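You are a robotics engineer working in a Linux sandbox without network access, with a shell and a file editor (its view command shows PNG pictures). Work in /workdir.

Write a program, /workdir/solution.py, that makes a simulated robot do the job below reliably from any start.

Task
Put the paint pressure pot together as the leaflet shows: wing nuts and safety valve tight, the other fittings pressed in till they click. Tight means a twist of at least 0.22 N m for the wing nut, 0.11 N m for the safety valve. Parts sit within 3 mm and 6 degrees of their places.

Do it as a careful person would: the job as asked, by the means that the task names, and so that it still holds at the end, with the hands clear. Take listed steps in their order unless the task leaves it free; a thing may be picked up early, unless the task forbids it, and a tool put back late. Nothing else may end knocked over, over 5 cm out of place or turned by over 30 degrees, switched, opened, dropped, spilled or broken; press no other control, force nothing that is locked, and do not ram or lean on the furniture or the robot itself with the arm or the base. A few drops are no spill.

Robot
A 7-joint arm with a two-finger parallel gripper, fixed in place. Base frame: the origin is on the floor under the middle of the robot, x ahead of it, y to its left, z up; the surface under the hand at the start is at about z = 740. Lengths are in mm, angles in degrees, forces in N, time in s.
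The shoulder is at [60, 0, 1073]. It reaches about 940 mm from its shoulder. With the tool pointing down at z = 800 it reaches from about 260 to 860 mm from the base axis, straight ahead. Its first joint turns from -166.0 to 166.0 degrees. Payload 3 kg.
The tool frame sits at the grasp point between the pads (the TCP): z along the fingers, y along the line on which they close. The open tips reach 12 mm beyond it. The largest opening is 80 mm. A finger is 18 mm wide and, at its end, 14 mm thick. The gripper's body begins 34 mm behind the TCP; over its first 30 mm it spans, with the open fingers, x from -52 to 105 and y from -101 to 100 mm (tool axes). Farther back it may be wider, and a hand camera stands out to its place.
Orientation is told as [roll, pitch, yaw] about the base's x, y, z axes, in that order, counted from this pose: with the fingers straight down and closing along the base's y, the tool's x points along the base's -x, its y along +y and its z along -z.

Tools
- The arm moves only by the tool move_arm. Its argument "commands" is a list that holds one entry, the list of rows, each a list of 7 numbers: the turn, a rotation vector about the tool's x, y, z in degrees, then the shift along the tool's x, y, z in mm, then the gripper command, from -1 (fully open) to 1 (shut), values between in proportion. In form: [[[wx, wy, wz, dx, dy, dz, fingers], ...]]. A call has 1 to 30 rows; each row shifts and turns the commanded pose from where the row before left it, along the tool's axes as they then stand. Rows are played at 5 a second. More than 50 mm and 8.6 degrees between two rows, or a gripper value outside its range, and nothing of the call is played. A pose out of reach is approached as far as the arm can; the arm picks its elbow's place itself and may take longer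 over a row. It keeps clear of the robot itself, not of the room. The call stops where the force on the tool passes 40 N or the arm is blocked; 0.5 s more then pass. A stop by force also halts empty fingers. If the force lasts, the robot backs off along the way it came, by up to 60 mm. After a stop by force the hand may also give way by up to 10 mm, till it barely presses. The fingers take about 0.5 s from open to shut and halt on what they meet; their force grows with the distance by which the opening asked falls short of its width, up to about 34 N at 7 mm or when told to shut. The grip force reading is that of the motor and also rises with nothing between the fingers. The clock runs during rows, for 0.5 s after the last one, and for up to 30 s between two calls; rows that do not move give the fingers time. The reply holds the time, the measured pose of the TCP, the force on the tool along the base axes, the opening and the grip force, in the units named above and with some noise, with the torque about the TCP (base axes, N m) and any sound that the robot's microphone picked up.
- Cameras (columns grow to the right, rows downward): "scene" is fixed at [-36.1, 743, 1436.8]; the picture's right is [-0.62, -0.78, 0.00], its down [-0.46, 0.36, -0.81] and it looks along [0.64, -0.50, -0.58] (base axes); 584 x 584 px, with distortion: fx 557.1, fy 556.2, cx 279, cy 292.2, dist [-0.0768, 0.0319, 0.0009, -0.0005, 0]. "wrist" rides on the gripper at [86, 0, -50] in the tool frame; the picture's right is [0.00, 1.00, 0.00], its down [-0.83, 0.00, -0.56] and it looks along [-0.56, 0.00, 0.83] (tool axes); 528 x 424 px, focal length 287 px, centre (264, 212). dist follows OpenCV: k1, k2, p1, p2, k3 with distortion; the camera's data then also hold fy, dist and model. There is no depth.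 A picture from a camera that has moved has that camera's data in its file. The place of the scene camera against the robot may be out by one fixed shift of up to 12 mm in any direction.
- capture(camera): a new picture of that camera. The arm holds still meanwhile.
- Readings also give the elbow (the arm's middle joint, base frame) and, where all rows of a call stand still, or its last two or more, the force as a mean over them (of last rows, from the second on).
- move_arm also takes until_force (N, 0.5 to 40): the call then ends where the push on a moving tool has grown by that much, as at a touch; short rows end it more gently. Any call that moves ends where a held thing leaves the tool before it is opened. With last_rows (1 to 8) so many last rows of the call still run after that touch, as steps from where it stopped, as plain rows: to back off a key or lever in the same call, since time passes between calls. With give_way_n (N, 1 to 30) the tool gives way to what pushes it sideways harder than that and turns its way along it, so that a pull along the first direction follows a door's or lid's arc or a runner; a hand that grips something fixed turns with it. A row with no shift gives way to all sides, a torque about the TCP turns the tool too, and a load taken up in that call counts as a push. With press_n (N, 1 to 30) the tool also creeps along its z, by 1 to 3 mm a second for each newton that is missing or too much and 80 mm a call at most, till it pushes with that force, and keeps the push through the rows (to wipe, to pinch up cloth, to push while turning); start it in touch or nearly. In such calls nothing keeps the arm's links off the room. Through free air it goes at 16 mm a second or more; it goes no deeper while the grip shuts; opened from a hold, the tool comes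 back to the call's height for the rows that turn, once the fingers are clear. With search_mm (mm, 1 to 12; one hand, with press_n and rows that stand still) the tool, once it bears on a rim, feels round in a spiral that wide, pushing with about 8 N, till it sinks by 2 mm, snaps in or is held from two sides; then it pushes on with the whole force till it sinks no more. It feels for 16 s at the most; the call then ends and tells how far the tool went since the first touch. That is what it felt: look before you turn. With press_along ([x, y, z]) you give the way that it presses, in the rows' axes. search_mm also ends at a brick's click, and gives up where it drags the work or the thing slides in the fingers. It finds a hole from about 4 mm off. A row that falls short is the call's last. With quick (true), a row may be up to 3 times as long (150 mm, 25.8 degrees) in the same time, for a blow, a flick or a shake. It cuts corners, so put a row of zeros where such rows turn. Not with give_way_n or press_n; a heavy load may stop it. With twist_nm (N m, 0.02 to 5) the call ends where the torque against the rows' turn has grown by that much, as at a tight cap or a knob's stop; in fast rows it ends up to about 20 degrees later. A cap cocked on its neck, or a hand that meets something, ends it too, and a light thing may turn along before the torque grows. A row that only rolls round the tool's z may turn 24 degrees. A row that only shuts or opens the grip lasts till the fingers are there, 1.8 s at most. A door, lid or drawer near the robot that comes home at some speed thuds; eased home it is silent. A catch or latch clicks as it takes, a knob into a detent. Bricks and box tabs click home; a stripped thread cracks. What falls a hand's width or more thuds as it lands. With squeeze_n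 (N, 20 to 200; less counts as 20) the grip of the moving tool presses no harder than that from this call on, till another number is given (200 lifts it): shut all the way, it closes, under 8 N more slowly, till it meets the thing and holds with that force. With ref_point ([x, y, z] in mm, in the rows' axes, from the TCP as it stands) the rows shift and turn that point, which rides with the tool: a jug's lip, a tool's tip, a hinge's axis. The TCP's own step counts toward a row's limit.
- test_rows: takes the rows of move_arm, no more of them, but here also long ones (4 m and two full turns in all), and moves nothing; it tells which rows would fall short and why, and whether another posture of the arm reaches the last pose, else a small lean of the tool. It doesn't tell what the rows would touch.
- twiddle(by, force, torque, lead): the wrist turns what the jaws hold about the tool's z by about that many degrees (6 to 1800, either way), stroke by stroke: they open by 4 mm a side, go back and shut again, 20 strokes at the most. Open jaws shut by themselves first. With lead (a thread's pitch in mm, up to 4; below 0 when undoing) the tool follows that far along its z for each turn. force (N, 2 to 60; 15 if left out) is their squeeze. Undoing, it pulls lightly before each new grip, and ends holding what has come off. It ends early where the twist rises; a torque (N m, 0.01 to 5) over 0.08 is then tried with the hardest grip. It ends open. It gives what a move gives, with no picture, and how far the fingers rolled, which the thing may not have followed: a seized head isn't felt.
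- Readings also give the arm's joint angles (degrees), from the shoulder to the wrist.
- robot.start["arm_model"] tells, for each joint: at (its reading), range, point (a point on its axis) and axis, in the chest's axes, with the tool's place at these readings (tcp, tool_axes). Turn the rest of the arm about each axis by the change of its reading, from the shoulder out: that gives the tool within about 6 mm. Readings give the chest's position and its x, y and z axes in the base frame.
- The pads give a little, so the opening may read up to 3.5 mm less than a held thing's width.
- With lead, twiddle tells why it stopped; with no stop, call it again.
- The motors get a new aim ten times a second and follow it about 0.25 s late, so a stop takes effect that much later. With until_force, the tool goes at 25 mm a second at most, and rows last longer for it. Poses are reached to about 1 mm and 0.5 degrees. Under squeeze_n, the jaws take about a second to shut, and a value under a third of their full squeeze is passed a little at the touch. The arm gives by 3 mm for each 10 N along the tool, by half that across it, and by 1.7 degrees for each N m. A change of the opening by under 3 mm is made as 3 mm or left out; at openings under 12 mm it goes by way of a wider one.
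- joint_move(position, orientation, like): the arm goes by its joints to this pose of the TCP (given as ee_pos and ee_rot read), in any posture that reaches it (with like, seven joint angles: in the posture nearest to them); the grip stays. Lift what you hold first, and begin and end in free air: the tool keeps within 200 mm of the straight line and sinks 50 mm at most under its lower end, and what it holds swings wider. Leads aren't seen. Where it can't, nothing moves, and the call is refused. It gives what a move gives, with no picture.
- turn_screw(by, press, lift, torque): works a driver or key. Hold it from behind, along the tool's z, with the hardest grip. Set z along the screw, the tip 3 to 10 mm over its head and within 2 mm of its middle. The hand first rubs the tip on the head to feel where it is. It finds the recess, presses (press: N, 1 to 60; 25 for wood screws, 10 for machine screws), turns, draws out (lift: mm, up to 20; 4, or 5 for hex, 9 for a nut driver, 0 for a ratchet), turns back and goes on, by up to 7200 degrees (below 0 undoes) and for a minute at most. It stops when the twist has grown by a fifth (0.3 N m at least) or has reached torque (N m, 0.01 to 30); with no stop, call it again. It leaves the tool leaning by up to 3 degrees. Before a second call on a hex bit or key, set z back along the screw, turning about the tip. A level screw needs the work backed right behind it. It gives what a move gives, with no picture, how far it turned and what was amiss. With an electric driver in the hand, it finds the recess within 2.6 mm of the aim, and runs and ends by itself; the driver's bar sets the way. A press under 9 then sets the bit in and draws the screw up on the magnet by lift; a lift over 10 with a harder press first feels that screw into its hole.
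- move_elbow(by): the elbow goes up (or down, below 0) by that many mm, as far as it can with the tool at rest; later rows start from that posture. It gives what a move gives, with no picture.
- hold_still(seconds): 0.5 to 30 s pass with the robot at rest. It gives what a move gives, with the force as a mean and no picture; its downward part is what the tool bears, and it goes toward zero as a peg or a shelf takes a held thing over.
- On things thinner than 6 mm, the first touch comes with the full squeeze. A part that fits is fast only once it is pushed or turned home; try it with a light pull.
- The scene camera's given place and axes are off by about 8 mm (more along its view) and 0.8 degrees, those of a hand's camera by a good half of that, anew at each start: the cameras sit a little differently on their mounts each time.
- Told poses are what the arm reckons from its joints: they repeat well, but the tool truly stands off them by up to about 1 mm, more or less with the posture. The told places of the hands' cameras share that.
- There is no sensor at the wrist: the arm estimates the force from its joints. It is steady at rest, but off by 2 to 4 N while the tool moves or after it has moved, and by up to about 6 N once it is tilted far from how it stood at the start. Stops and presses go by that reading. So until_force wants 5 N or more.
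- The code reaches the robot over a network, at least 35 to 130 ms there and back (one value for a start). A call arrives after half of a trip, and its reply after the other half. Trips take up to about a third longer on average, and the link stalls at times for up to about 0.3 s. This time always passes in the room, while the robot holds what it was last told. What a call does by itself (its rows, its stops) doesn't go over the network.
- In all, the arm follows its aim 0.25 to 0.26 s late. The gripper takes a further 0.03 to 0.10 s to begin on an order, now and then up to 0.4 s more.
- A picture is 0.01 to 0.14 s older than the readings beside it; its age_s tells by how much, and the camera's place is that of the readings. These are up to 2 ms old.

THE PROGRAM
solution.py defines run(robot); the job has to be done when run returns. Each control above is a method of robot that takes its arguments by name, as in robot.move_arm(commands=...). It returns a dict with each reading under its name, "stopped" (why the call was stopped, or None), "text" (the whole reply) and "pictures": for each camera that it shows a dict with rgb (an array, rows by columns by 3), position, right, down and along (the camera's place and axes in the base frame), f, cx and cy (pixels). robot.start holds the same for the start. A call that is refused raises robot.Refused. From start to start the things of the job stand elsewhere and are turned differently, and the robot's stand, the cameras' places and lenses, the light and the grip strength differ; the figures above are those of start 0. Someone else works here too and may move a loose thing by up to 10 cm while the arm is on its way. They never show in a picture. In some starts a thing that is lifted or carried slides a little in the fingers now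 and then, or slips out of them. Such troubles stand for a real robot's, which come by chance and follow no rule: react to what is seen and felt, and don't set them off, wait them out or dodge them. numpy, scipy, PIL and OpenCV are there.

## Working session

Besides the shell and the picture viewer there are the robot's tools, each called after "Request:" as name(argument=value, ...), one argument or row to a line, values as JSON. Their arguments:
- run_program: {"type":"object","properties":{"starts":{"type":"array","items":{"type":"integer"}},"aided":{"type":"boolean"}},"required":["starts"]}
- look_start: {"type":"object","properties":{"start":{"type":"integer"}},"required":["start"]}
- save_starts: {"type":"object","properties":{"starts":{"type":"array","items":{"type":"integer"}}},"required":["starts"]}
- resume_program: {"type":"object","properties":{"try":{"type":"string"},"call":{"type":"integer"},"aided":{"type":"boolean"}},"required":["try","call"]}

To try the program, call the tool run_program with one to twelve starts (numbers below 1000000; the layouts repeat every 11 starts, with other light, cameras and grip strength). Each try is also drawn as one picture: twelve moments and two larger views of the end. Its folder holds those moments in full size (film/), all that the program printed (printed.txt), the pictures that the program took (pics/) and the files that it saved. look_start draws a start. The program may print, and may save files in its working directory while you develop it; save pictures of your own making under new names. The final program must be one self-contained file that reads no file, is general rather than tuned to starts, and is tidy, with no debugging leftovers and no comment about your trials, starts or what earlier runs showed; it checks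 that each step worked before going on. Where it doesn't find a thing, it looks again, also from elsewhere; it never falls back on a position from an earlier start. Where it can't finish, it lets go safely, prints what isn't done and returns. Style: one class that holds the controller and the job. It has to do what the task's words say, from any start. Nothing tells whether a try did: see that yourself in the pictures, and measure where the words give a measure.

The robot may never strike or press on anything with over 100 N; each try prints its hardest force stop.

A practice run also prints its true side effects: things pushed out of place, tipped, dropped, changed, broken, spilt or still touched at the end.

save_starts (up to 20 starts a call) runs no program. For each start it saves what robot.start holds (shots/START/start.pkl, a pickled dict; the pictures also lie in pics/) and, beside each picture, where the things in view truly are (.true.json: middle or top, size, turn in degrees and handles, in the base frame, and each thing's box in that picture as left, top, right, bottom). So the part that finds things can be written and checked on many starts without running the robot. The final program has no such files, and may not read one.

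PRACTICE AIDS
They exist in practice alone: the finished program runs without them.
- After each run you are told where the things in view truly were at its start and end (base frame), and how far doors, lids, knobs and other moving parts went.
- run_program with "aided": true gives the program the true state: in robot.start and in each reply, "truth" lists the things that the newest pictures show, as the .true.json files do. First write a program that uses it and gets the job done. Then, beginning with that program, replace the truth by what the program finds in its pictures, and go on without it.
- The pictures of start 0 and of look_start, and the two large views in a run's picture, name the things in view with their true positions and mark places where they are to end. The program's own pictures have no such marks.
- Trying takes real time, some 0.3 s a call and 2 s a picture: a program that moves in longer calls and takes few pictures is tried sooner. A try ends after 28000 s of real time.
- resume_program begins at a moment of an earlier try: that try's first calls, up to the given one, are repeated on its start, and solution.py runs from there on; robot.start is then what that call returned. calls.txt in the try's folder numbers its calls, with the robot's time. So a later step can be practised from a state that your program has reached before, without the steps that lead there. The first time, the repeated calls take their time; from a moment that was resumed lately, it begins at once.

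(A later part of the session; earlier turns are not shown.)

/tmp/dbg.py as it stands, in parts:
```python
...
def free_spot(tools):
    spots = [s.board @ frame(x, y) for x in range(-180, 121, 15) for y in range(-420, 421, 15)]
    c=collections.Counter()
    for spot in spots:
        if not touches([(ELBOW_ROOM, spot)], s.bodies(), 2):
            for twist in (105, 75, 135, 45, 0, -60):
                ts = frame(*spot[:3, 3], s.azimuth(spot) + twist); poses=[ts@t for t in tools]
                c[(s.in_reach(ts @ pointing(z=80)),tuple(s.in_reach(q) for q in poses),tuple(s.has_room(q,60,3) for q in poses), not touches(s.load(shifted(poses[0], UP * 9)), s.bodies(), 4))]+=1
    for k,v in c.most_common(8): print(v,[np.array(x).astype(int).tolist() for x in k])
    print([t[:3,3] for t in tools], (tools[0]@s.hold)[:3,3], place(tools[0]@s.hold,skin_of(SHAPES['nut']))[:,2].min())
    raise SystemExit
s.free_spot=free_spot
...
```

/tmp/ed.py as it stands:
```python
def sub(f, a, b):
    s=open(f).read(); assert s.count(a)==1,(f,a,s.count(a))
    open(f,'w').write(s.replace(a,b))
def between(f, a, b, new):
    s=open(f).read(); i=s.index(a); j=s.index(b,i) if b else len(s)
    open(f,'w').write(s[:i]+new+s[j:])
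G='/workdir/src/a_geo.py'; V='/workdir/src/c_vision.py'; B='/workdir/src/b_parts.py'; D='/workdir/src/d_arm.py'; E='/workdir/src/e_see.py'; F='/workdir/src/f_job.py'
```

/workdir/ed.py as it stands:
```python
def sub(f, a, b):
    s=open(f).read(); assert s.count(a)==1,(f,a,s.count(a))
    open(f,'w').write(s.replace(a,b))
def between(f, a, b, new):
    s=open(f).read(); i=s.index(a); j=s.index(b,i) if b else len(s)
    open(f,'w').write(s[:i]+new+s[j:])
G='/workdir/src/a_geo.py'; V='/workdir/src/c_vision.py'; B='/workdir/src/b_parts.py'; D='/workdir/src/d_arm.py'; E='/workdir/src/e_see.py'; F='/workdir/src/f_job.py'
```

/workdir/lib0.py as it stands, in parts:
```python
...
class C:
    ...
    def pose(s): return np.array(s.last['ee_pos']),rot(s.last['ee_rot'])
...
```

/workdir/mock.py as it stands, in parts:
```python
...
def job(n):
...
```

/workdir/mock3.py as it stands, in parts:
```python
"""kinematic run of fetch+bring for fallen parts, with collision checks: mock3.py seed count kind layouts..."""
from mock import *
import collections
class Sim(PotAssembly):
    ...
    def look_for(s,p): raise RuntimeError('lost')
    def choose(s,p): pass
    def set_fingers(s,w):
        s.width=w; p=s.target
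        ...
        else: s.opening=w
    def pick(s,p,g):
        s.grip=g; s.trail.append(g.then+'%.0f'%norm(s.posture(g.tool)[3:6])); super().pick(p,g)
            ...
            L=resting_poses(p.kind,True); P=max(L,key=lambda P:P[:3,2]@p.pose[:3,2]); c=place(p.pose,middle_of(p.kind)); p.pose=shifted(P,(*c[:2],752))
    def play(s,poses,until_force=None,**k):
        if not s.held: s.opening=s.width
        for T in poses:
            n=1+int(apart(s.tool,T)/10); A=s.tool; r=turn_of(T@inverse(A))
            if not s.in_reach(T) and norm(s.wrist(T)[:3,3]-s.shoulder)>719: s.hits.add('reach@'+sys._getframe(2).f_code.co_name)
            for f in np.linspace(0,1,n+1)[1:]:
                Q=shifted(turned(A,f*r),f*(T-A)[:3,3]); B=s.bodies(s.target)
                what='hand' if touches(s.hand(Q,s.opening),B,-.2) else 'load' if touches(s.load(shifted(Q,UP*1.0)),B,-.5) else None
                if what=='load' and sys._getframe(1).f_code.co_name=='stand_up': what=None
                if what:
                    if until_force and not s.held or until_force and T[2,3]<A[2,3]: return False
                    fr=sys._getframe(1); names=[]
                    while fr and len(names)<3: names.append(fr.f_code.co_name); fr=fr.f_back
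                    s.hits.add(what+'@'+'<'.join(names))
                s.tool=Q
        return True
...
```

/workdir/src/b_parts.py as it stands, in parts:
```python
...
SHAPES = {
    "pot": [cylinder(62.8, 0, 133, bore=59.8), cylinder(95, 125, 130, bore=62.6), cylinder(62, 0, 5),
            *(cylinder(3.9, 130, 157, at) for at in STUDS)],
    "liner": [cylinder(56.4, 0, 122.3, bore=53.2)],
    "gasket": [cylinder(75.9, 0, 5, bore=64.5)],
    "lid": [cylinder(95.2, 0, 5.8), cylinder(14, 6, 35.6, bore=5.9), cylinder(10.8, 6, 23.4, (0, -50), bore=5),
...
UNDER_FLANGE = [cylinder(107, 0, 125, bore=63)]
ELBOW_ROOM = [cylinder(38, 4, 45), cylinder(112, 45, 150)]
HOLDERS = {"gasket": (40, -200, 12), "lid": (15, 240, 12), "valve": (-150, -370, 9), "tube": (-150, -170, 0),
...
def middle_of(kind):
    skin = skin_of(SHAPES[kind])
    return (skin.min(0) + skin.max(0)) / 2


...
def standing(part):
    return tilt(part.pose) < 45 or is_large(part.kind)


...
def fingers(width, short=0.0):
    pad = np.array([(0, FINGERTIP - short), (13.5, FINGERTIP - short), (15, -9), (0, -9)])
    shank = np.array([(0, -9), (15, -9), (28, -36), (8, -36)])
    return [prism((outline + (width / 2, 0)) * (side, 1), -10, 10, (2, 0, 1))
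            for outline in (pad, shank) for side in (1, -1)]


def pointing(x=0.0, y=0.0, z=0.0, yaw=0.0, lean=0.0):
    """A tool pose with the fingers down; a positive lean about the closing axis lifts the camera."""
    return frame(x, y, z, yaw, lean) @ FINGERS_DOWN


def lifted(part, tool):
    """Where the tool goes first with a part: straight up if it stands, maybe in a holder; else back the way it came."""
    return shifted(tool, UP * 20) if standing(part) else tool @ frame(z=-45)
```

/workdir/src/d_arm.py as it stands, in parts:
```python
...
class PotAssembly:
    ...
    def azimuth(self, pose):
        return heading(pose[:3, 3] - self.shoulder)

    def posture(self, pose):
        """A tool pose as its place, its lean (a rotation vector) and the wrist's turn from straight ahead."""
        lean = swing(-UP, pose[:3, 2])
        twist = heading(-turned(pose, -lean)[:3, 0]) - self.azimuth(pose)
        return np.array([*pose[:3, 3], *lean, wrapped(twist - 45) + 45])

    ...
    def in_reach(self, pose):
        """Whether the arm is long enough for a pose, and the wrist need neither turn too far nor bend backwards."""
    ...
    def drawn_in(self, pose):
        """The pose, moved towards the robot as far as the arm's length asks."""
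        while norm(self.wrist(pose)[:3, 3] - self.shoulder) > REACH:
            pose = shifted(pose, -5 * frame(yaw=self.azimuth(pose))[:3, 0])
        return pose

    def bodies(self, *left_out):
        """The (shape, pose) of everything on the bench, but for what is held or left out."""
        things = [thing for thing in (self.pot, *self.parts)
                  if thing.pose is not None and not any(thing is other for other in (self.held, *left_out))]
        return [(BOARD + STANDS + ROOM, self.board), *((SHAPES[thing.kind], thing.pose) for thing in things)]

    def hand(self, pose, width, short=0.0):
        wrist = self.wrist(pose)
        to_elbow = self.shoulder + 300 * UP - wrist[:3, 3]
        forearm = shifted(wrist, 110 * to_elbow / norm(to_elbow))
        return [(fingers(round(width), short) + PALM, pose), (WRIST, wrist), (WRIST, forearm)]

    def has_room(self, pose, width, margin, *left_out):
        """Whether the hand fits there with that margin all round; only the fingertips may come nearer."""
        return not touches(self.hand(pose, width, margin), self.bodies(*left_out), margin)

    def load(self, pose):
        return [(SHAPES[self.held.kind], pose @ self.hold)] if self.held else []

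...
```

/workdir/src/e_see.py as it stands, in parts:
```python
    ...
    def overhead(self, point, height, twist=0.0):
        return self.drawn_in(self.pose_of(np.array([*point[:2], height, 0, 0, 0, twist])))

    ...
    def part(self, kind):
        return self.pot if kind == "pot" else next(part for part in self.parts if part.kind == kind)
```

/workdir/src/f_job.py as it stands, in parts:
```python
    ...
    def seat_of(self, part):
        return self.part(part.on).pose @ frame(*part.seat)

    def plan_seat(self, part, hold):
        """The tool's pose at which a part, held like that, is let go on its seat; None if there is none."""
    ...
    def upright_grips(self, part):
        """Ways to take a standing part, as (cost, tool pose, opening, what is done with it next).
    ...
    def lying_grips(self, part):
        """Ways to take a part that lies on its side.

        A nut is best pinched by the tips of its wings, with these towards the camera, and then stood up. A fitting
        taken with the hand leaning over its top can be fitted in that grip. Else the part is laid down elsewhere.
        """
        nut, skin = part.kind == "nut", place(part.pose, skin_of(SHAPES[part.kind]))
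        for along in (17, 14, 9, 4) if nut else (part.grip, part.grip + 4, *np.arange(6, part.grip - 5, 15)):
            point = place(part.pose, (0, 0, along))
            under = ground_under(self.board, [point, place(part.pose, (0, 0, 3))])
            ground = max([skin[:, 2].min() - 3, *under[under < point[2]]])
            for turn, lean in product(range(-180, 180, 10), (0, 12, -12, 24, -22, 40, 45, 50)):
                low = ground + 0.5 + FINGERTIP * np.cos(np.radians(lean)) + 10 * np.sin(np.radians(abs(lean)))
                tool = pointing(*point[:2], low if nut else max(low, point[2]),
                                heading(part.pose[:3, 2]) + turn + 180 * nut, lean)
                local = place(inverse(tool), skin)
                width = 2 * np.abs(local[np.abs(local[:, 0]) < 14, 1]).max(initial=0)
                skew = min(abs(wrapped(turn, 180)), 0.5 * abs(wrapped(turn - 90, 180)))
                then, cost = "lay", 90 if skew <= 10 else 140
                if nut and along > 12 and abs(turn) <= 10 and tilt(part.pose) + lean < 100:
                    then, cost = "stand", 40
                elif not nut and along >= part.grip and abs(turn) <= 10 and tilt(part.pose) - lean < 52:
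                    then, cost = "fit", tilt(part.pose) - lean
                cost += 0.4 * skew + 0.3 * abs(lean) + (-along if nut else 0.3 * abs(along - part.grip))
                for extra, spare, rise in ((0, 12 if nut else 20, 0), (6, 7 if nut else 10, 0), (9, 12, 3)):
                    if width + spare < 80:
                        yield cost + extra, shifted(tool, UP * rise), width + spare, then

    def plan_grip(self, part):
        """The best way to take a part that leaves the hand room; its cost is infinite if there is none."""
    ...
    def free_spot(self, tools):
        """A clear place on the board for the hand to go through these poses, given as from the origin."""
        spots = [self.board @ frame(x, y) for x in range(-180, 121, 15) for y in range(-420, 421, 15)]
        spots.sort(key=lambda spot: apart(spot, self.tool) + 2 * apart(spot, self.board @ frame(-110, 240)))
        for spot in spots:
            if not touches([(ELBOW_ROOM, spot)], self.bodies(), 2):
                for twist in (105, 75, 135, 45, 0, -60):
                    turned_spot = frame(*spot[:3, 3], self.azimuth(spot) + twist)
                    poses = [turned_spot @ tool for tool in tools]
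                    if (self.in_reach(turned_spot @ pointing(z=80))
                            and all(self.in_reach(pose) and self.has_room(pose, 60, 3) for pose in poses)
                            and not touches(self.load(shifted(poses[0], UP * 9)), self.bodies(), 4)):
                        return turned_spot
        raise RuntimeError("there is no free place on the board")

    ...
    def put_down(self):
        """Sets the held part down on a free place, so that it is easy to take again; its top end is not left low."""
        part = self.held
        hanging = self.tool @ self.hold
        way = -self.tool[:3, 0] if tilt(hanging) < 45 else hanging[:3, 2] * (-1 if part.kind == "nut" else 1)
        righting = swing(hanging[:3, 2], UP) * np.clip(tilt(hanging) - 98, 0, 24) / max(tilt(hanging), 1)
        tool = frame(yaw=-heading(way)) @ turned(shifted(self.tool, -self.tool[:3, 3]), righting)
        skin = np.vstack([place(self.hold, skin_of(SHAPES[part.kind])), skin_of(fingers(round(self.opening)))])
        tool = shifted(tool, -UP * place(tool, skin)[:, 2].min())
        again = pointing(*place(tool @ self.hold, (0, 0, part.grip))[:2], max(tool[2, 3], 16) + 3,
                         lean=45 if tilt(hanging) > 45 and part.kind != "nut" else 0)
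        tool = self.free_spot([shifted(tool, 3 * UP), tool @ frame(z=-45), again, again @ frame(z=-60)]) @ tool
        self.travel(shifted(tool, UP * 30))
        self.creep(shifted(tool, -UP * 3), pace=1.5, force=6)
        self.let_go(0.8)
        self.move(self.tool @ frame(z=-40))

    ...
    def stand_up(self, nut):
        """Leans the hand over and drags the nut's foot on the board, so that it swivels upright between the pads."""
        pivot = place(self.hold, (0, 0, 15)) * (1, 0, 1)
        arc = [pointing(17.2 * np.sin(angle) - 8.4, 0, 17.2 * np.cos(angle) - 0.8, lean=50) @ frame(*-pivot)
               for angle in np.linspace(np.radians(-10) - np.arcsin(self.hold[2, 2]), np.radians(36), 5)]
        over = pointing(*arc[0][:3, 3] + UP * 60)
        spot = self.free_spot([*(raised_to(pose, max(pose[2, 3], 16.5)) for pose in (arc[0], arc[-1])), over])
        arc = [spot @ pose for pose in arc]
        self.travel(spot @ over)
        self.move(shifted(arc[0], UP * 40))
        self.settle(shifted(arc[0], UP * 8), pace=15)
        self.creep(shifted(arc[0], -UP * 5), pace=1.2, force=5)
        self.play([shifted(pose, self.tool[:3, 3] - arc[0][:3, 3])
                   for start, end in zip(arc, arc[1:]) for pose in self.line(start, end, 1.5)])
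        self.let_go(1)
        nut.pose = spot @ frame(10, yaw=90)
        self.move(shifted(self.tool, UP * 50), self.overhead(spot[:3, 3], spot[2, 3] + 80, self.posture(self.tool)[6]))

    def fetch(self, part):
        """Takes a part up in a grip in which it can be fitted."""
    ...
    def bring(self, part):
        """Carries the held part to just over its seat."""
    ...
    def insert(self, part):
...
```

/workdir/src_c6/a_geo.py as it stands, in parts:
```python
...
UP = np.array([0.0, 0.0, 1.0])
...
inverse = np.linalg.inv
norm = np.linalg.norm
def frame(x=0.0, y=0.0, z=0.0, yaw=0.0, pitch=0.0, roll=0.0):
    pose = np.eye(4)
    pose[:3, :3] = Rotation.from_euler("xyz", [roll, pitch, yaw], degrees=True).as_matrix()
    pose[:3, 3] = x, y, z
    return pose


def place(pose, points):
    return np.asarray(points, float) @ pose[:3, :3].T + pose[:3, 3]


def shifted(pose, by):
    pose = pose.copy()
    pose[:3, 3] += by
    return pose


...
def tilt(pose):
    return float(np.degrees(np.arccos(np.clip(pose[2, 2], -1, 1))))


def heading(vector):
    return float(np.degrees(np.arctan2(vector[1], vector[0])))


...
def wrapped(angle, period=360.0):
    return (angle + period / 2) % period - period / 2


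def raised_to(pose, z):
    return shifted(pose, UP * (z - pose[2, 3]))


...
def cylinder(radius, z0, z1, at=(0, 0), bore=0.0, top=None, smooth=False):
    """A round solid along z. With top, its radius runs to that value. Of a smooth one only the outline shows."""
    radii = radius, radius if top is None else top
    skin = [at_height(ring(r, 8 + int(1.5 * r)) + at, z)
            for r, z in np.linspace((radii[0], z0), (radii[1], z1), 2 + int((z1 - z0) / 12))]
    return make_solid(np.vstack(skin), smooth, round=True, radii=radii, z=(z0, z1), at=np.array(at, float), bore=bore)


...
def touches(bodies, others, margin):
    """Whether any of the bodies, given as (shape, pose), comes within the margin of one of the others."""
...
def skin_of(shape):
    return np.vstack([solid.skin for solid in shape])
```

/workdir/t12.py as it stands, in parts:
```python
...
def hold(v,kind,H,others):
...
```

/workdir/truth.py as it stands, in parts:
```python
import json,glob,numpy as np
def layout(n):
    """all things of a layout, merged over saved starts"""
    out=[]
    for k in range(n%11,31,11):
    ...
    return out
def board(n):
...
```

```bash
cd /workdir && sed 's/from mock import/from mock_c6 import/' mock3.py > mock3_c6.py && timeout 500 python3 mock3_c6.py 1 3 nut 2 3 2>&1 | cut -c1-200; diff src_c6/d_arm.py src/d_arm.py; diff src_c6/b_parts.py src/b_parts.py
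```

```text
2 [-88. 234.] t124 h180 ['lay0'] there is no free place on the board  2s
2 [-115.  201.] t124 h75 ['lay0'] there is no free place on the board  2s
3 [-74. 131.] t124 h120 ['lay0', 'stand0'] the hand can't get at the nut  3s
3 [-153.   36.] t90 h-150 ['stand0'] there is no free place on the board  3s
3 [-136.   51.] t90 h-75 ['lay30', 'stand0'] the hand can't get at the nut {'hand@move<pick<pick', 'hand@move<travel<put_down', 'hand@move<travel<approach'} 4s
nut {'there is no free place on the board': 3, 'ok': 1, "the hand can't get at the nut": 1, 'hit': 1}
19c19
<         self.bare_spots = []
---
>         self.bare_spots, self.failed_grips = [], []
144a145,157
>     def way_out(self, pose):
>         """The way, from a pose on, by which the hand and its load get out from under the pot's flange; or none."""
>         def meets(tool, others, margin):
>             return touches(self.hand(tool, self.opening, margin) + self.load(tool), others, margin)
> 
>         way, outward = [pose], heading(pose[:3, 3] - self.pot.pose[:3, 3])
>         steps = [6 * UP, *(frame(yaw=outward + aside, pitch=-rise)[:3, 0] * 6
>                            for aside in (0, 40, -40, 70, -70) for rise in (45, 0))]
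>         while way and meets(way[-1], [(UNDER_FLANGE, self.pot.pose)], 0):
>             way = next(([*way, shifted(way[-1], step)] for margin in (5, 2, 0) for step in steps
>                         if not meets(shifted(way[-1], step), self.bodies(), margin)), [])
>         return way
> 
146a160
>         self.play(self.way_out(self.tool)[1:], until_force=15)
148,149c162,164
<         for height in np.arange(max(self.tool[2, 3], goal[2, 3]), 1200, 20):
<             up, over = (self.drawn_in(raised_to(pose, height)) for pose in (self.tool, goal))
---
>         way_in = self.way_out(goal)[::-1] or [goal]
>         for height in np.arange(max(self.tool[2, 3], way_in[0][2, 3]), 1200, 20):
>             up, over = (self.drawn_in(raised_to(pose, height)) for pose in (self.tool, way_in[0]))
152c167
<         self.move(up, over, goal)
---
>         self.move(up, over, *way_in)
155,156c170,177
<         """Moves slowly to a pose. Tells whether it got there without meeting anything."""
<         return self.play(self.line(self.tool, goal, pace), until_force=force)
---
>         """Moves slowly to a pose. Tells whether it got there; a stop after which no force is left doesn't count."""
>         before = np.array(self.reply["ft_force"])
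>         for _ in range(3):
>             if self.play(self.line(self.tool, goal, pace), until_force=force):
>                 return True
>             if norm(self.reply["ft_force"] - before) > 0.4 * force:
>                 break
>         return False
65a66
> UNDER_FLANGE = [cylinder(107, 0, 125, bore=63)]
72c73,74
<          "gauge": [(90, 0), (58, 0)], "regulator": [(90, 0)], "knob": [(90, 0)]}
---
>          "tube": [(87.4, 0)], "gauge": [(90, 0), (58, 0)], "regulator": [(90, 0)], "knob": [(90, 0)],
>          "gasket": [(over, 0) for over in (15, 30, 45, 60, 72, 84)]}
74,76c76,77
< 
< # Colours: the black and the red part show little green; two others have the middle of their brass at these heights.
< MOST_GREEN = {"regulator": 0.42, "knob": 0.65}
---
> # Colours: the black and red parts show little green; two others have the middle of their brass at these heights.
> MOST_GREEN = {"gasket": 0.45, "regulator": 0.42, "knob": 0.65}
90c91
<     return tilt(part.pose) < 45
---
>     return tilt(part.pose) < 45 or is_large(part.kind)
107c108,109
<         turns = [frame(yaw=yaw, roll=over) @ frame(yaw=roll) for yaw in range(0, 360, 15) for over, roll in LYING[kind]]
---
>         turns = [frame(yaw=yaw, roll=over) @ frame(yaw=roll)
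>                  for yaw in range(0, 360, 5 if kind == "tube" else 15) for over, roll in LYING[kind]]
141a144,148
> 
> 
> def lifted(part, tool):
>     """Where the tool goes first with a part: straight up if it stands, maybe in a holder; else back the way it came."""
>     return shifted(tool, UP * 20) if standing(part) else tool @ frame(z=-45)
```

```bash
cd /workdir && cat >> /tmp/dbg.py <<'E'
E
sed -i 's/^    raise SystemExit/    k=0\n    for spot in spots:\n        if touches([(ELBOW_ROOM, spot)], s.bodies(), 2): continue\n        for twist in (105, 75, 135, 45, 0, -60):\n            ts = frame(*spot[:3, 3], s.azimuth(spot) + twist); poses=[ts@t for t in tools]\n            if all(s.in_reach(q) for q in poses):\n                k+=1\n                if k%4==0:\n                  H=s.hand(poses[0],60,3); print(place(inverse(s.board),spot[:3,3]),twist,[(i,j,[m for m,so in enumerate(b[0]) if touches([h],[([so],b[1])],3)]) for i,h in enumerate(H) for j,b in enumerate(s.bodies()) if touches([h],[b],3)])\n    raise SystemExit/' /tmp/dbg.py && python3 /tmp/dbg.py | tail -30
```

```text
[array([-9.28,  0.  , 20.48]), array([ 3.81,  0.  , 17.45]), array([-9.28,  0.  , 80.48])] [-1.89  2.95  4.82] -0.6578454129938631
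[-165.  135.    0.] 0 []
[-135.  210.    0.] 45 []
[-120.  210.    0.] 75 []
[-120.  225.    0.] 75 []
[-120.  240.    0.] 75 []
[-120.  255.    0.] 75 [(0, 5, [2])]
[-120.  270.    0.] -60 []
[-105.  240.    0.] 75 []
[-90. 240.   0.] 105 []
[-90. 405.   0.] 105 []
[-75. 360.   0.] 105 []
[-75. 420.   0.] 105 []
[-60. 360.   0.] 105 []
[-60. 420.   0.] 105 []
[-45. 360.   0.] 105 []
[ -30. -420.    0.] 105 [(0, 0, [2])]
[ -30. -315.    0.] 105 [(0, 0, [2, 3]), (1, 9, [0, 1, 2, 3]), (2, 9, [0, 2, 3])]
[-30. 345.   0.] 105 []
[ -15. -405.    0.] 105 [(2, 9, [3])]
[ -15. -345.    0.] 105 [(1, 9, [0, 2, 3]), (2, 9, [0, 2, 3])]
[ -15. -285.    0.] 105 [(1, 1, [5]), (1, 4, [0, 8]), (1, 9, [0, 1, 2, 3]), (2, 9, [2, 3])]
[   0. -420.    0.] 105 []
[   0. -360.    0.] 105 [(2, 9, [0, 2, 3])]
[   0. -300.    0.] 105 [(0, 0, [3]), (1, 1, [5]), (1, 4, [0]), (1, 9, [0, 1, 2, 3]), (2, 9, [0, 2, 3])]
[  15. -375.    0.] 105 [(2, 9, [0, 2, 3])]
[  15. -315.    0.] 105 [(0, 0, [3]), (1, 4, [0]), (2, 9, [0, 2, 3])]
[  30. -360.    0.] 105 [(2, 9, [0, 2, 3])]
[  30. -300.    0.] 105 [(0, 0, [3]), (1, 1, [1, 5]), (1, 4, [0]), (2, 9, [0, 2, 3])]
[  45. -300.    0.] 105 [(0, 0, [3]), (1, 1, [1, 5]), (1, 4, [0, 2]), (2, 9, [0, 2, 3])]
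```

```bash
cd /workdir && cat > /tmp/dbg.py <<'E'
import sys
src=open('/workdir/mock3.py').read()
src=src.replace("    def pick(s,p,g):",'''    def free_spot(s,tools):
        try: return super().free_spot(tools)
        except RuntimeError:
            spots = [s.board @ frame(x, y) for x in range(-180, 121, 15) for y in range(-420, 421, 15)]
            c=collections.Counter()
            for spot in spots:
                if not touches([(ELBOW_ROOM, spot)], s.bodies(), 2):
                    for twist in (105, 75, 135, 45, 0, -60):
                        ts = frame(*spot[:3, 3], s.azimuth(spot) + twist); poses=[ts@t for t in tools]
                        if all(s.in_reach(q) for q in poses):
                            c[(s.in_reach(ts @ pointing(z=80)),tuple(s.has_room(q,60,3) for q in poses), not touches(s.load(shifted(poses[0], UP * 9)), s.bodies(), 4))]+=1
            for k,v in c.most_common(5): print('   ',v,[np.array(x).astype(int).tolist() for x in k])
            print('   ',[t[:3,3] for t in tools], place(tools[0]@s.hold,skin_of(SHAPES[s.held.kind]))[:,2].min(), s.opening, s.hold[:3,3])
            raise
    def pick(s,p,g):''')
exec(src)
E
python3 /tmp/dbg.py 1 3 nut 0 2 | cut -c1-200
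```

```text
    482 [1, [0, 1, 1, 1], 1]
    19 [1, [0, 0, 1, 1], 1]
    [array([ 0.,  0., 26.]), array([18.,  0., 64.]), array([-2.,  0., 26.]), array([-2.,  0., 86.])] 10.608906325902923 25.7917350579513 [ 5. 13. -1.]
0 [-108.  328.] t124 h-15 ['lay0'] there is no free place on the board  9s
    369 [1, [0, 1, 1, 1], 1]
    20 [1, [0, 1, 0, 1], 1]
    9 [1, [0, 0, 1, 1], 1]
    1 [1, [0, 0, 0, 1], 1]
    [array([ 0.,  0., 24.]), array([18.,  0., 62.]), array([-2., -0., 24.]), array([-2., -0., 84.])] 8.647599502887019 19.67450667799106 [  0. -14.  -1.]
0 [-86. 245.] t124 h180 ['lay0'] there is no free place on the board  7s
    369 [1, [0, 1, 1, 1], 1]
    20 [1, [0, 1, 0, 1], 1]
    9 [1, [0, 0, 1, 1], 1]
    1 [1, [0, 0, 0, 1], 1]
    [array([ 0.,  0., 24.]), array([18.,  0., 62.]), array([-2.,  0., 24.]), array([-2.,  0., 84.])] 8.647599502887 19.67450667799106 [  0. -14.  -1.]
0 [-113.  210.] t124 h75 ['lay0'] there is no free place on the board  7s
    152 [1, [0, 1, 1, 1], 1]
    18 [1, [0, 1, 0, 1], 1]
    4 [1, [0, 0, 1, 1], 1]
    2 [1, [0, 0, 0, 1], 1]
    [array([ 0.,  0., 24.]), array([18., -0., 62.]), array([-2., -0., 24.]), array([-2., -0., 84.])] 8.647599502887017 19.674506677991072 [  0. -14.  -1.]
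2 [-92. 415.] t124 h120 ['lay0'] there is no free place on the board  5s
    71 [1, [0, 0, 1], 1]
    44 [1, [1, 0, 1], 1]
    1 [1, [0, 0, 0], 1]
    [array([-11.,   0.,  19.]), array([ 2.,  0., 16.]), array([-11.,   0.,  79.])] -0.7111427888383304 39.9488759126205 [-17.   0.   2.]
2 [-236.  312.] t90 h180 ['stand0'] there is no free place on the board  5s
nut {'there is no free place on the board': 5, 'ok': 1}
```

```bash
cd /workdir && cp -r src src_c7 && cat > /tmp/e8.py <<'E'
exec(open('/tmp/ed.py').read())
sub(F,'''        spots = [self.board @ frame(x, y) for x''','''        tools = [shifted(tool, UP * max(0, 1.5 - place(tool, skin_of(fingers(60)))[:, 2].min())) for tool in tools]
        spots = [self.board @ frame(x, y) for x''')
sub(F,"self.free_spot([*(raised_to(pose, max(pose[2, 3], 16.5)) for pose in (arc[0], arc[-1])), over])","self.free_spot([arc[0], arc[-1], over])")
sub(F,"self.free_spot([shifted(tool, 3 * UP), tool @ frame(z=-45)","self.free_spot([tool, tool @ frame(z=-45)")
sub(F,"shifted(poses[0], UP * 9)), self.bodies(), 4)","shifted(poses[0], UP * 9)), self.bodies(), 4)")
sub(F,"(0, 12, -12, 24, -22, 40, 45, 50)","(0, 12, -12, 24, -25, 40, 45, 50)")
sub(F,"tilt(part.pose) + lean < 100:","tilt(part.pose) + lean < 101:")
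sub(F,'''                then, cost = "lay", 90 if skew <= 10 else 140
''','''                then, cost = "lay", 140 if skew > 10 else 90 if abs(wrapped(turn, 180)) <= 10 else 100
''')
E
python3 /tmp/e8.py && python3 - <<'E'
s=open('/workdir/mock3.py').read()
s=s.replace("    def play(s,poses","    def stand_up(s,n):\n        super().stand_up(n); n.pose=raised_to(n.pose,752)\n    def play(s,poses")
open('/workdir/mock3.py','w').write(s)
E
(timeout 550 python3 mock3.py 1 4 nut 0 1 2 3 4 2>&1 | cut -c1-200 > /tmp/o1.txt &); timeout 550 python3 mock3.py 2 4 nut 5 6 7 8 9 10 2>&1 | cut -c1-200; sleep 20; cat /tmp/o1.txt
```

```text
5 [-96.  10.] t90 h105 [] the hand can't get at the nut  11s
6 [-168.  124.] t90 h150 ['stand0'] the hand can't get at the nut  2s
6 [-231.  160.] t90 h-135 ['lay0', 'stand0'] the hand can't get at the nut  5s
6 [-255.   37.] t124 h60 ['lay0', 'stand0'] the hand can't get at the nut  3s
6 [-130.  121.] t90 h-135 ['lay0', 'stand0'] the hand can't get at the nut  4s
7 [-112.  -85.] t90 h75 [] the hand can't get at the nut  12s
8 [-114.    3.] t90 h30 [] the hand can't get at the nut  11s
8 [-89. -73.] t90 h60 [] the hand can't get at the nut  12s
8 [-108.  -56.] t90 h-60 [] the hand can't get at the nut  12s
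8 [-107.  -98.] t90 h30 [] the hand can't get at the nut  11s
9 [-144.   85.] t124 h180 ['lay0', 'stand0'] the hand can't get at the nut  4s
9 [-187.   63.] t90 h75 ['lay0', 'stand0'] the hand can't get at the nut  3s
9 [-125.  100.] t90 h-105 ['lay24', 'stand0'] the hand can't get at the nut {'load@creep<pick<pick'} 4s
9 [-208.   60.] t90 h45 ['stand0'] the hand can't get at the nut  2s
10 [-156.   77.] t90 h135 ['stand0'] the hand can't get at the nut  2s
10 [-110.   56.] t124 h150 ['stand25'] the hand can't get at the nut  2s
10 [-121.   19.] t124 h-135 ['lay25', 'stand0'] the hand can't get at the nut  4s
10 [-109.   -9.] t90 h150 [] the hand can't get at the nut  11s
nut {'ok': 6, "the hand can't get at the nut": 17, 'hit': 1}
1 [-31. 101.] t124 h120 ['stand25'] the hand can't get at the nut  2s
1 [-188.   63.] t90 h180 ['stand0'] the hand can't get at the nut  2s
1 [-117.   11.] t90 h-150 ['lay25', 'stand0'] the hand can't get at the nut  6s
1 [-102.   28.] t90 h-75 [] the hand can't get at the nut  14s
3 [-87.  82.] t124 h60 ['lay25', 'stand0'] the hand can't get at the nut {'hand@stand_up<stand_up<fetch'} 5s
3 [-189.   80.] t90 h-120 ['stand0'] the hand can't get at the nut  2s
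3 [-87.  71.] t124 h-165 ['lay25', 'stand0'] the hand can't get at the nut  5s
3 [-85.  45.] t90 h60 [] the hand can't get at the nut  13s
4 [-76. -80.] t90 h-165 [] the hand can't get at the nut  13s
4 [-89. -66.] t90 h-120 [] the hand can't get at the nut  13s
nut {'ok': 10, "the hand can't get at the nut": 9, 'hit': 1}
```

```bash
cd /workdir && cat > /tmp/dbg.py <<'E'
import sys
src=open('/workdir/mock3.py').read()
src=src.replace("    def pick(s,p,g):",'''    def plan_grip(s,p):
        g=super().plan_grip(p)
        if g.tool is None and standing(p):
            print('  at',place(inverse(s.board),p.pose[:3,3]),tilt(p.pose))
            for cost,tool,w,then in s.upright_grips(p):
                if cost==0:
                    way=[tool,tool@frame(z=-25),tool@frame(z=-60),lifted(p,tool)]
                    print('   ',[s.in_reach(q) for q in way],[s.has_room(q,w,1.5,p) for q in way],s.plan_seat(p,inverse(tool)@p.pose) is not None,
                      [(i,j,[m for m,so in enumerate(b[0]) if touches([h],[([so],b[1])],1.5)]) for i,h in enumerate(s.hand(tool,w,1.5)) for j,b in enumerate(s.bodies(p)) if touches([h],[b],1.5)])
            raise RuntimeError('x')
        return g
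    def pick(s,p,g):''')
exec(src)
E
python3 /tmp/dbg.py 2 3 nut 6 10 | cut -c1-200
```

```text
  at [-32. 250.   0.] 0.0
    [np.True_, np.True_, np.True_, np.True_] [False, True, True, True] True [(0, 0, [6])]
    [np.True_, np.True_, np.True_, np.True_] [False, True, True, True] True [(0, 0, [6])]
6 [-130.   48.] t90 h30 ['lay25', 'stand0'] x  5s
  at [-32. 250.   0.] 0.0
    [np.True_, np.True_, np.True_, np.True_] [False, True, True, True] True [(0, 0, [6])]
    [np.True_, np.True_, np.True_, np.True_] [False, True, True, True] True [(0, 0, [6])]
6 [-190.  154.] t90 h120 ['stand12'] x {'hand@stand_up<stand_up<fetch'} 2s
  at [-167.  145.    0.] 0.0
    [np.True_, np.True_, np.True_, np.True_] [False, True, True, True] True [(0, 0, [7])]
    [np.True_, np.True_, np.True_, np.True_] [False, True, True, True] True [(0, 0, [7])]
6 [-114.   93.] t90 h150 ['stand12'] x  2s
  at [-166.  145.    0.] 0.0
    [np.True_, np.True_, np.True_, np.True_] [False, True, True, True] True [(0, 0, [7])]
    [np.True_, np.True_, np.True_, np.True_] [False, True, True, True] True [(0, 0, [7])]
10 [-134.  100.] t90 h150 ['stand0'] x  2s
  at [-166.  145.    0.] 0.0
    [np.True_, np.True_, np.True_, np.True_] [False, True, True, True] True [(0, 0, [7])]
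    [np.True_, np.True_, np.True_, np.True_] [False, True, True, True] True [(0, 0, [7])]
10 [-182.  124.] t90 h-135 ['stand0'] x  2s
nut {'x': 4, 'hit': 1, 'ok': 1}
```

```bash
cd /workdir && cat > /tmp/e9.py <<'E'
exec(open('/tmp/ed.py').read())
sub(F,"17.2 * np.sin(angle) - 8.4, 0,","17.2 * np.sin(angle) - 18.4, 0,")
sub(F,"nut.pose = spot @ frame(10, yaw=90)","nut.pose = spot @ frame(yaw=90)")
sub(B,"cylinder(38, 4, 45)","cylinder(40, 4, 45)")
E
python3 /tmp/e9.py; cat > /tmp/dbg2.py <<'E'
import sys; sys.path.insert(0,'/workdir')
from mock import *
import collections
n,x,y,h=map(int,sys.argv[1:5])
s=job(n)
for p in s.parts:
    if p.kind=='nut': break
    p.pose=s.seat_of(p); p.placed=True
P=frame(yaw=h+90,roll=90); P=shifted(P,(*-place(P,middle_of('nut'))[:2],8.4))
p.pose=s.board@shifted(P,(x,y,0)); s.tool=s.overhead(s.board[:3,3],1100)
c=collections.Counter()
for cost,tool,w,then in s.lying_grips(p):
    ln=round(norm(s.posture(tool)[3:6])); cam=round(wrapped(heading((inverse(s.board)@tool)[:3,0]))/30)*30
    hits=tuple((i,j) for i,hh in enumerate(s.hand(tool,w,1.5)) for j,b in enumerate(s.bodies(p)) if touches([hh],[b],1.5))
    if not hits: c[(ln,cam,bool(s.in_reach(tool)), round(s.posture(tool)[6]/20)*20)]+=1
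for k,v in sorted(c.items()): print(k,v)
E
python3 /tmp/dbg2.py 10 -109 -9 150; echo; python3 /tmp/dbg2.py 8 -114 3 30; echo;  python3 /tmp/dbg2.py 7 -112 -85 75
```

```text
(25, -180, False, 0) 10
(25, -150, False, 20) 1
(25, 150, False, -20) 2
(25, 180, False, -20) 5

(25, -180, False, -20) 11
(25, -180, False, 0) 9
(25, -150, False, 0) 6
(25, -150, False, 20) 6
(25, -120, False, 40) 2
(25, 120, False, -60) 2
(25, 150, False, -60) 3
(25, 150, False, -40) 9
(25, 180, False, -20) 11
```

```bash
cd /workdir && cat > mock4.py <<'E'
"""kinematic run of the nominal job (fetch+bring of every part) per layout"""
import sys
L=sys.argv[1:]; sys.argv=['x','1','0','nut']
exec(open('/workdir/mock3.py').read().replace("    def choose(s,p): pass\n",""))
for n in map(int,L):
    s=job(n); s.__class__=Sim; s.tool=s.overhead(s.board[:3,3],1100); out=[]
    for p in s.parts:
        s.hits=set(); s.trail=[]; s.target=p
        if p.pose is not None:
            try: s.fetch(p); s.bring(p); res=''
            except RuntimeError as e: res=str(e)
            if res or s.hits or p.kind=='nut': out.append(f"{p.kind} {'/'.join(s.trail)} {res} {s.hits or ''}")
        s.held=None; p.pose=s.seat_of(p); p.placed=True; s.tool=s.drawn_in(shifted(s.tool,UP*55))
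    print(n,'; '.join(out),flush=True)
E
(python3 mock4.py 0 1 2 3 4 > /tmp/o1.txt 2>&1 &); python3 mock4.py 5 6 7 8 9 10 2>&1 | cut -c1-400; sleep 5; cut -c1-400 /tmp/o1.txt; cat devhooks0.py; cat devtail.py; cat sum.sh lg2.sh
```

```text
nut {}
5 nut stand0/fit0  ; nut stand0/fit0  ; nut stand0/fit0  ; nut lay12/stand0/fit0  ; valve fit0  {'load@creep<pick<pick'}; tube fit0  {'load@creep<pick<pick', 'load@move<travel<leave_edge'}; regulator fit0  {'load@creep<pick<pick'}
6 nut fit0  ; nut stand0/fit0  ; nut lay0/stand0/fit0  ; nut lay0/stand0/fit0  ; valve fit0  {'load@creep<pick<pick'}; tube fit0  {'load@creep<pick<pick', 'load@move<travel<leave_edge'}; regulator fit0  {'load@creep<pick<pick'}
7 nut stand0/fit0  ; nut stand0/fit0  ; nut stand0/fit0  ; nut lay12/stand0/fit0  ; valve fit0  {'load@creep<pick<pick'}; tube fit0  {'load@creep<pick<pick', 'load@move<travel<leave_edge'}; regulator fit0  {'load@creep<pick<pick'}
8 nut stand0/fit0  ; nut stand0/fit0  ; nut stand0/fit0  ; nut lay12/stand0/fit0  ; valve fit0  {'load@creep<pick<pick'}; tube fit0  {'load@creep<pick<pick', 'load@move<travel<leave_edge'}; regulator fit0  {'load@creep<pick<pick'}
9 nut stand0/fit0  ; nut stand0/fit0  ; nut stand0/fit0  {'hand@stand_up<stand_up<fetch'}; nut lay0/stand0/fit0  ; valve fit0  {'load@creep<pick<pick'}; tube fit0  {'load@creep<pick<pick', 'load@move<travel<leave_edge'}; regulator fit0  {'load@creep<pick<pick'}
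10 nut stand0 there is no free place on the board ; nut stand0 there is no free place on the board ; nut lay12/stand0/fit0  ; nut lay0/stand0/fit8  ; valve fit0  {'load@creep<pick<pick'}; tube fit0  {'load@creep<pick<pick', 'load@move<travel<leave_edge'}; regulator fit0  {'load@creep<pick<pick'}
nut {}
0 nut stand0/fit0  ; nut stand0/fit0  ; nut stand0/fit0  ; nut stand0/fit0  {'hand@stand_up<stand_up<fetch'}; valve fit0  {'load@creep<pick<pick'}; tube fit0  {'load@move<travel<leave_edge', 'load@creep<pick<pick'}; regulator fit0  {'load@creep<pick<pick'}
1 nut stand0/fit0  ; nut stand25/fit0  ; nut lay0/stand0/fit0  ; nut lay0/stand0/fit0  ; valve fit0  {'load@creep<pick<pick'}; tube fit0  {'load@move<travel<leave_edge', 'load@creep<pick<pick'}; regulator fit0  {'load@creep<pick<pick'}
2 nut stand0/fit0  ; nut stand0/fit0  ; nut stand0/fit0  {'hand@stand_up<stand_up<fetch'}; nut lay0/stand0/fit0  ; valve fit0  {'load@creep<pick<pick'}; tube fit0  {'load@move<travel<leave_edge', 'load@creep<pick<pick'}; regulator fit0  {'load@creep<pick<pick'}
3 nut stand0/fit0  ; nut stand0/fit0  ; nut stand0/fit0  ; nut lay0/stand0/fit0  ; valve fit0  {'load@creep<pick<pick'}; tube fit0  {'load@move<travel<leave_edge', 'load@creep<pick<pick'}; regulator fit0  {'load@creep<pick<pick'}
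4 nut stand0/fit0  ; nut stand0/fit0  ; nut lay0/stand0/fit0  ; nut lay0/stand0/fit0  ; valve fit0  {'load@creep<pick<pick'}; tube fit0  {'load@move<travel<leave_edge', 'load@creep<pick<pick'}; regulator fit0  {'load@creep<pick<pick'}
import builtins
LOG = open('log.txt', 'w')
def say(s, *a, loud=False):
    line = ' '.join(str(x) for x in ('[%d]' % s.robot.n, *a))
    print(line, file=LOG, flush=True); print('#', line, file=s.robot.log, flush=True)
    if loud: print(line, flush=True)
Dev.say = say
def trace(name, after):
    base = getattr(PotAssembly, name)
    def f(s, *a, **k):
        try: r = base(s, *a, **k)
        except RuntimeError as e:
            if not getattr(e, 'told', 0): s.say('TROUBLE in', name, e); e.told = 1
            raise
        s.say(name, *after(s, r, *a)); return r
    setattr(Dev, name, f)
def rel(s, part, T): return (inverse(s.seat_of(part)) @ T)
trace('calibrate', lambda s, r: (desc(s.pot.pose), s.err('pot', s.pot.pose), 'mount', s.mount[:3, 3], turn_of(s.mount).round(2).tolist()))
trace('survey', lambda s, r, *a: ['%s %s;' % (p.kind, None if p.pose is None else (place(inverse(s.board), p.pose[:3, 3]).round().tolist(), round(tilt(p.pose)))) for p in s.parts if not p.placed])
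trace('refit', lambda s, r, p, *a: (p.kind, '%.2f' % r[0], desc(r[1])))
trace('hunt', lambda s, r, p, *a: (p.kind, np.round([x[0] for x in r[:6]], 2).tolist()))
trace('locate', lambda s, r, p: (p.kind, r, desc(p.pose), s.err(p.kind, p.pose)))
trace('plan_grip', lambda s, r, p: (p.kind, '%.0f' % r.cost, r.tool is not None and (s.posture(r.tool), round(r.width), r.then, r.margin)))
trace('look_for', lambda s, r, p: (p.kind, desc(p.pose), s.err(p.kind, p.pose)))
trace('pick', lambda s, r, p, g: (p.kind, 'op', s.opening, 'hold', s.hold[:3, 3], s.hold[:3, 2].round(2).tolist()))
trace('look_at_hold', lambda s, r, v: ('%.2f' % r, s.hold[:3, 3], swing(-UP, s.hold[:3, 2]), s.err(s.held.kind, v.tool @ s.hold)))
trace('look_at_pot', lambda s, r, v: (desc(s.pot.pose), s.err('pot', s.pot.pose)))
trace('stand_up', lambda s, r, p: (desc(p.pose),))
trace('put_down', lambda s, r: ())
trace('bring', lambda s, r, p: (desc(rel(s, p, s.tool @ s.hold)),))
trace('lower', lambda s, r, p: (desc(rel(s, p, s.tool @ s.hold)), s.reply['ft_force']))
trace('press_home', lambda s, r, p: (desc(rel(s, p, s.tool @ s.hold)), s.reply['ft_force']))
trace('tighten', lambda s, r, p, *a: (p.kind, desc(p.pose), 'tight %s turned %.0f' % (r, p.turned)))
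trace('feel_twist', lambda s, r, *a: ('%.2f' % r,))
trace('sight', lambda s, r, p: (p.kind, desc(r), s.err(p.kind, None if r is None else s.seat_of(p) @ r)))
trace('inspect', lambda s, r, p, *a: (p.kind,))
trace('set_aside', lambda s, r: ())
_assemble = PotAssembly.assemble
def assemble(s, p):
    if p.done: return
    _assemble(s, p); s.save(p.kind)
Dev.assemble = assemble
def dev_run(s):
    if s.board is not None: s.calibrate = lambda: None; s.survey_ = True
    s.run()
Dev.dev_run = dev_run
def persist(s, step, *a):
    if s.__dict__.pop('calibrate', None): return
    if s.__dict__.pop('survey_', None): return
    PotAssembly.persist(s, step, *a)
    if step.__name__ == 'f' and not a and s.surveys == 1 and not any(p.placed for p in s.parts): s.save('survey')
Dev.persist = persist


# ======== DEV TAIL
import pickle, time, os, traceback
np.set_printoptions(precision=1, suppress=True, linewidth=200)
SKIP = ('text', 'time_s', 'ee_pos', 'ee_rot', 'ft_force', 'wrist_torque', 'opening', 'gripper_force', 'joint angles', 'elbow',
        "joints allow a turn about the tool's z of", 'chest position', 'chest axes', 'pictures', 'truth', 'mean force', 'stops so far')
NAMES = dict(pot='pressure pot', liner='pot liner', gasket='lid gasket', lid='pot lid', nut='wing nut', valve='safety valve',
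             tube='pickup tube', gauge='pressure gauge', regulator='air regulator', knob='regulator knob')
def desc(T):
    return 'None' if T is None else '%s t%.1f y%.1f' % (T[:3, 3], tilt(T), heading(T[:3, 0]))
class Spy:
    def __init__(s, robot): s.r = robot; s.start = robot.start; s.Refused = robot.Refused; s.n = 0; s.truth = []; s.log = open('moves.txt', 'w')
    def __getattr__(s, name):
        def call(**k):
            s.n += 1
            l = getattr(s.r, name)(**k); s.last = l
            if l.get('truth') is not None: s.truth = l['truth']
            if 'ee_pos' in l:
                print(s.n, name[:4], len(k['commands'][0]) if 'commands' in k else '', {a: b for a, b in k.items() if a != 'commands'} or '', 't', l['time_s'], l['ee_pos'], l['ee_rot'], 'F', l['ft_force'], 'T', l['wrist_torque'], 'op', l['opening'], l['gripper_force'],
                      np.round(l['joint angles']).astype(int).tolist(), {a: str(b)[:90] for a, b in l.items() if a not in SKIP and b is not None} or '', file=s.log, flush=True)
            else: print(s.n, name, str(l.get('text'))[:150].replace('\n', ' ') if name != 'capture' else '', file=s.log, flush=True)
            return l
        return call
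class Dev(PotAssembly):
    depth = 0
    def say(s, *a):
        print('[%d]' % s.robot.n, *a, flush=True); print('#', *a, file=s.robot.log, flush=True)
    def look(s, *a, **k):
        v = super().look(*a, **k); l = s.robot.last
        pickle.dump(dict(l['pictures']['wrist'], pose=(v.tool[:3, 3], v.tool[:3, :3]), opening=s.opening, truth=l.get('truth'), mount=s.mount, board=s.board,
                         things=[(t.kind, t.pose) for t in [s.pot, *s.parts]], held=s.held and s.held.kind, hold=s.hold), open('v%04d.pkl' % s.robot.n, 'wb'))
        return v
    def err(s, kind, T):
        if T is None: return ''
        P = skin_of(SHAPES[kind]); c = place(T, (P.min(0) + P.max(0)) / 2)
        L = [t for t in s.robot.truth if t['name'] == NAMES[kind]]
        if not L: return ''
        t = min(L, key=lambda t: norm(t['centre'] - c))
        return 'ERR %s (true t%s y%s)' % (c - t['centre'], t['tilt'], t['yaw'])
    def save(s, tag):
        pickle.dump({k: v for k, v in s.__dict__.items() if k != 'robot'}, open('state%04d.pkl' % s.robot.n, 'wb')); s.say('STATE', tag, 't', s.reply['time_s'], 'cpu %.0f' % time.process_time())
exec(open('/workdir/devhooks.py').read())
def run(robot):
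    spy = Spy(robot)
    if 'arm_model' in robot.start and robot.start['time_s'] < 0.2: job = Dev(spy)
    else:
        t, n, f = min((l.split() for l in open('/workdir/resume.txt')), key=lambda l: abs(float(l[0]) - robot.start['time_s']))
        job = Dev.__new__(Dev); job.failed_grips = []; job.__dict__.update(pickle.load(open(f, 'rb'))); job.robot = spy; spy.n = int(n); job.note(robot.start); job.width = job.opening
    try: job.dev_run()
    except Exception: print(traceback.format_exc()[-900:])
#!/bin/sh
for r in "$@"; do echo "== $r $(grep STATE $r/log.txt | tail -1)"; grep 'TROUBLE\|put_down\|set_aside\|locate.*False\|survey .*None\|sight.*None' $r/log.txt | grep -v STATE | sed -e 's/ (true.*//' -e 's/  */ /g' | cut -c1-${W:-130} | head -${N:-12}
grep 'feel_twist\|tighten' $r/log.txt | awk '/feel/{printf "%s ",$3} /tighten/{printf "(%s) ",$NF} END{print ""}'
grep '] sight' $r/log.txt | grep -v None | sed -e 's/ ERR.*//' -e 's/^[^ ]* sight //' -e 's/ y.*//' -e 's/  */ /g' -e 's/\[ /[/' | awk '$1!="nut"{printf "%s; ",$0} END{print ""}'; done
#!/bin/sh
# lg2.sh RUN a b : very compact log
X="${X:-refit\|look_at_pot\|feel_\|inspect\|hunt\|survey\|STATE\|look_at_hold\|slipped}" W=${W:-112} ./lg.sh $1 $2 $3 | awk '/plan_grip/{pg=$0;next} /locate.*True/{lo=$0;next} /\] pick|TROUBLE/{if(lo)print lo; if(pg)print pg; pg="";lo=""} {print}' | sed -e 's/\.[0-9]*\([], ]\)/\1/g' -e 's/(\[/[/'
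```

```bash
cd /workdir && cat > /tmp/dbg.py <<'E'
import sys
src=open('/workdir/mock3.py').read()
src=src.replace("    def pick(s,p,g):",'''    def free_spot(s,tools):
        try:
            r=super().free_spot(tools); print('   spot',place(inverse(s.board),r[:3,3]),round(heading(r[:3,0])-s.azimuth(r))); return r
        except RuntimeError:
            tools = [shifted(tool, UP * max(0, 1.5 - place(tool, skin_of(fingers(60)))[:, 2].min())) for tool in tools]
            spots = [s.board @ frame(x, y) for x in range(-195, 121, 15) for y in range(-420, 421, 15)]
            for spot in spots:
                if not touches([(ELBOW_ROOM, spot)], s.bodies(), 2):
                    R=[]
                    for twist in range(-90,181,15):
                        ts = frame(*spot[:3, 3], s.azimuth(spot) + twist); poses=[ts@t for t in tools]
                        if s.in_reach(ts @ pointing(z=80)) and all(s.in_reach(q) for q in poses):
                            R.append('%d%s'%(twist,'' if all(s.has_room(q,60,3) for q in poses) else 'x'))
                    if R: print('   ',place(inverse(s.board),spot[:3,3]),*R)
            print([place(inverse(s.board),p.pose[:3,3]) for p in s.parts if not p.placed and p.pose is not None])
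            raise SystemExit
    def pick(s,p,g):''').replace("    def choose(s,p): pass\n","")
L=sys.argv[1:]; sys.argv=['x','1','0','nut']
exec(src)
for n in map(int,L):
    s=job(n); s.__class__=Sim; s.tool=s.overhead(s.board[:3,3],1100); out=[]
    for p in s.parts[:7]:
        s.hits=set(); s.trail=[]; s.target=p
        if p.kind=='nut': s.fetch(p)
        s.held=None; p.pose=s.seat_of(p); p.placed=True; s.tool=s.drawn_in(shifted(s.tool,UP*55))
E
python3 /tmp/dbg.py 10 | cut -c1-200 | head -60
```

```text
nut {}Traceback (most recent call last):
  File "/tmp/dbg.py", line 26, in <module>
    if p.kind=='nut': s.fetch(p)
                      ~~~~~~~^^^
  File "solution.py", line 1217, in fetch
    self.pick(part, grip)
           ~~^^^^^^^^^^^^
  File "solution.py", line 1102, in approach
    self.travel(self.drawn_in(planned.tool @ frame(z=-100 if is_large(part.kind) else -60)))
    ~~~~~~~~~~~^^^^^^^^^^^^^^^^^^^^^^^^^^^^^^^^^^^^^^^^^^^^^^^^^^^^^^^^^^^^^^^^^^^^^^^^^^^^^
  File "solution.py", line 843, in travel
    self.move(up, over, *way_in)
              ^^
UnboundLocalError: cannot access local variable 'up' where it is not associated with a value
```

```bash
cd /workdir && cat > /tmp/e10.py <<'E'
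exec(open('/tmp/ed.py').read())
sub(D,"""        for height in np.arange(max(self.tool[2, 3], way_in[0][2, 3]), 1200, 20):
""","""        for height in np.arange(min(max(self.tool[2, 3], way_in[0][2, 3]), 1190), 1200, 20):
""")
E
python3 /tmp/e10.py; python3 /tmp/dbg.py 10 | cut -c1-200 | head -60
```

```text
nut {}
    [-135.  210.    0.] -90x -75x -60x 60x 75x 90x 105x
    [-135.  360.    0.] -90 90x 105x 120x
    [-120.  225.    0.] -90x -75x 75x 90x 105x 120x
    [-120.  240.    0.] -90x -75x 75x 90x 105x 120
    [-120.  360.    0.] 105x 120x
    [-120.  375.    0.] 105x 120x
    [-105.  240.    0.] -90x 90x 105x 120x
    [-105.  360.    0.] 105x
    [-90. 240.   0.] -90x 90x 105x 120x
    [-90. 345.   0.] 105x
    [-75. 240.   0.] -90x 90x 105x 120x
    [-60. 240.   0.] 105x 120x
    [-45. 240.   0.] 105x 120x
    [ -30. -420.    0.] 105x
    [ -30. -405.    0.] 105x 120x
    [ -30. -345.    0.] -90x 90x 105x 120x
    [ -30. -330.    0.] -90x 90x 105x 120x
    [ -30. -315.    0.] -90x 90x 105x 120x
    [ -30. -300.    0.] -90x 90x 105x 120x
    [ -15. -390.    0.] 105x
    [ -15. -375.    0.] 105x 120x
    [ -15. -360.    0.] 105x 120x
    [ -15. -345.    0.] 105x 120x
    [ -15. -330.    0.] 105x 120x
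    [ -15. -315.    0.] 105x 120x
    [ -15. -300.    0.] -90x 90x 105x 120x
    [ -15. -285.    0.] -90x 90x 105x 120x
    [   0. -345.    0.] 105x
    [   0. -330.    0.] 105x 120x
    [   0. -315.    0.] 105x 120x
    [   0. -300.    0.] 105x 120x
    [   0. -285.    0.] 105x 120x
    [  15. -300.    0.] 105x
    [  15. -285.    0.] 105x 120x
[array([-101.,  374.,    8.]), array([-181.,  405.,    8.]), array([-156.,  101.,    8.]), array([-143.,  292.,    8.]), array([-150., -370.,    9.]), array([-150., -170.,    0.]), array([-152., -426.
```

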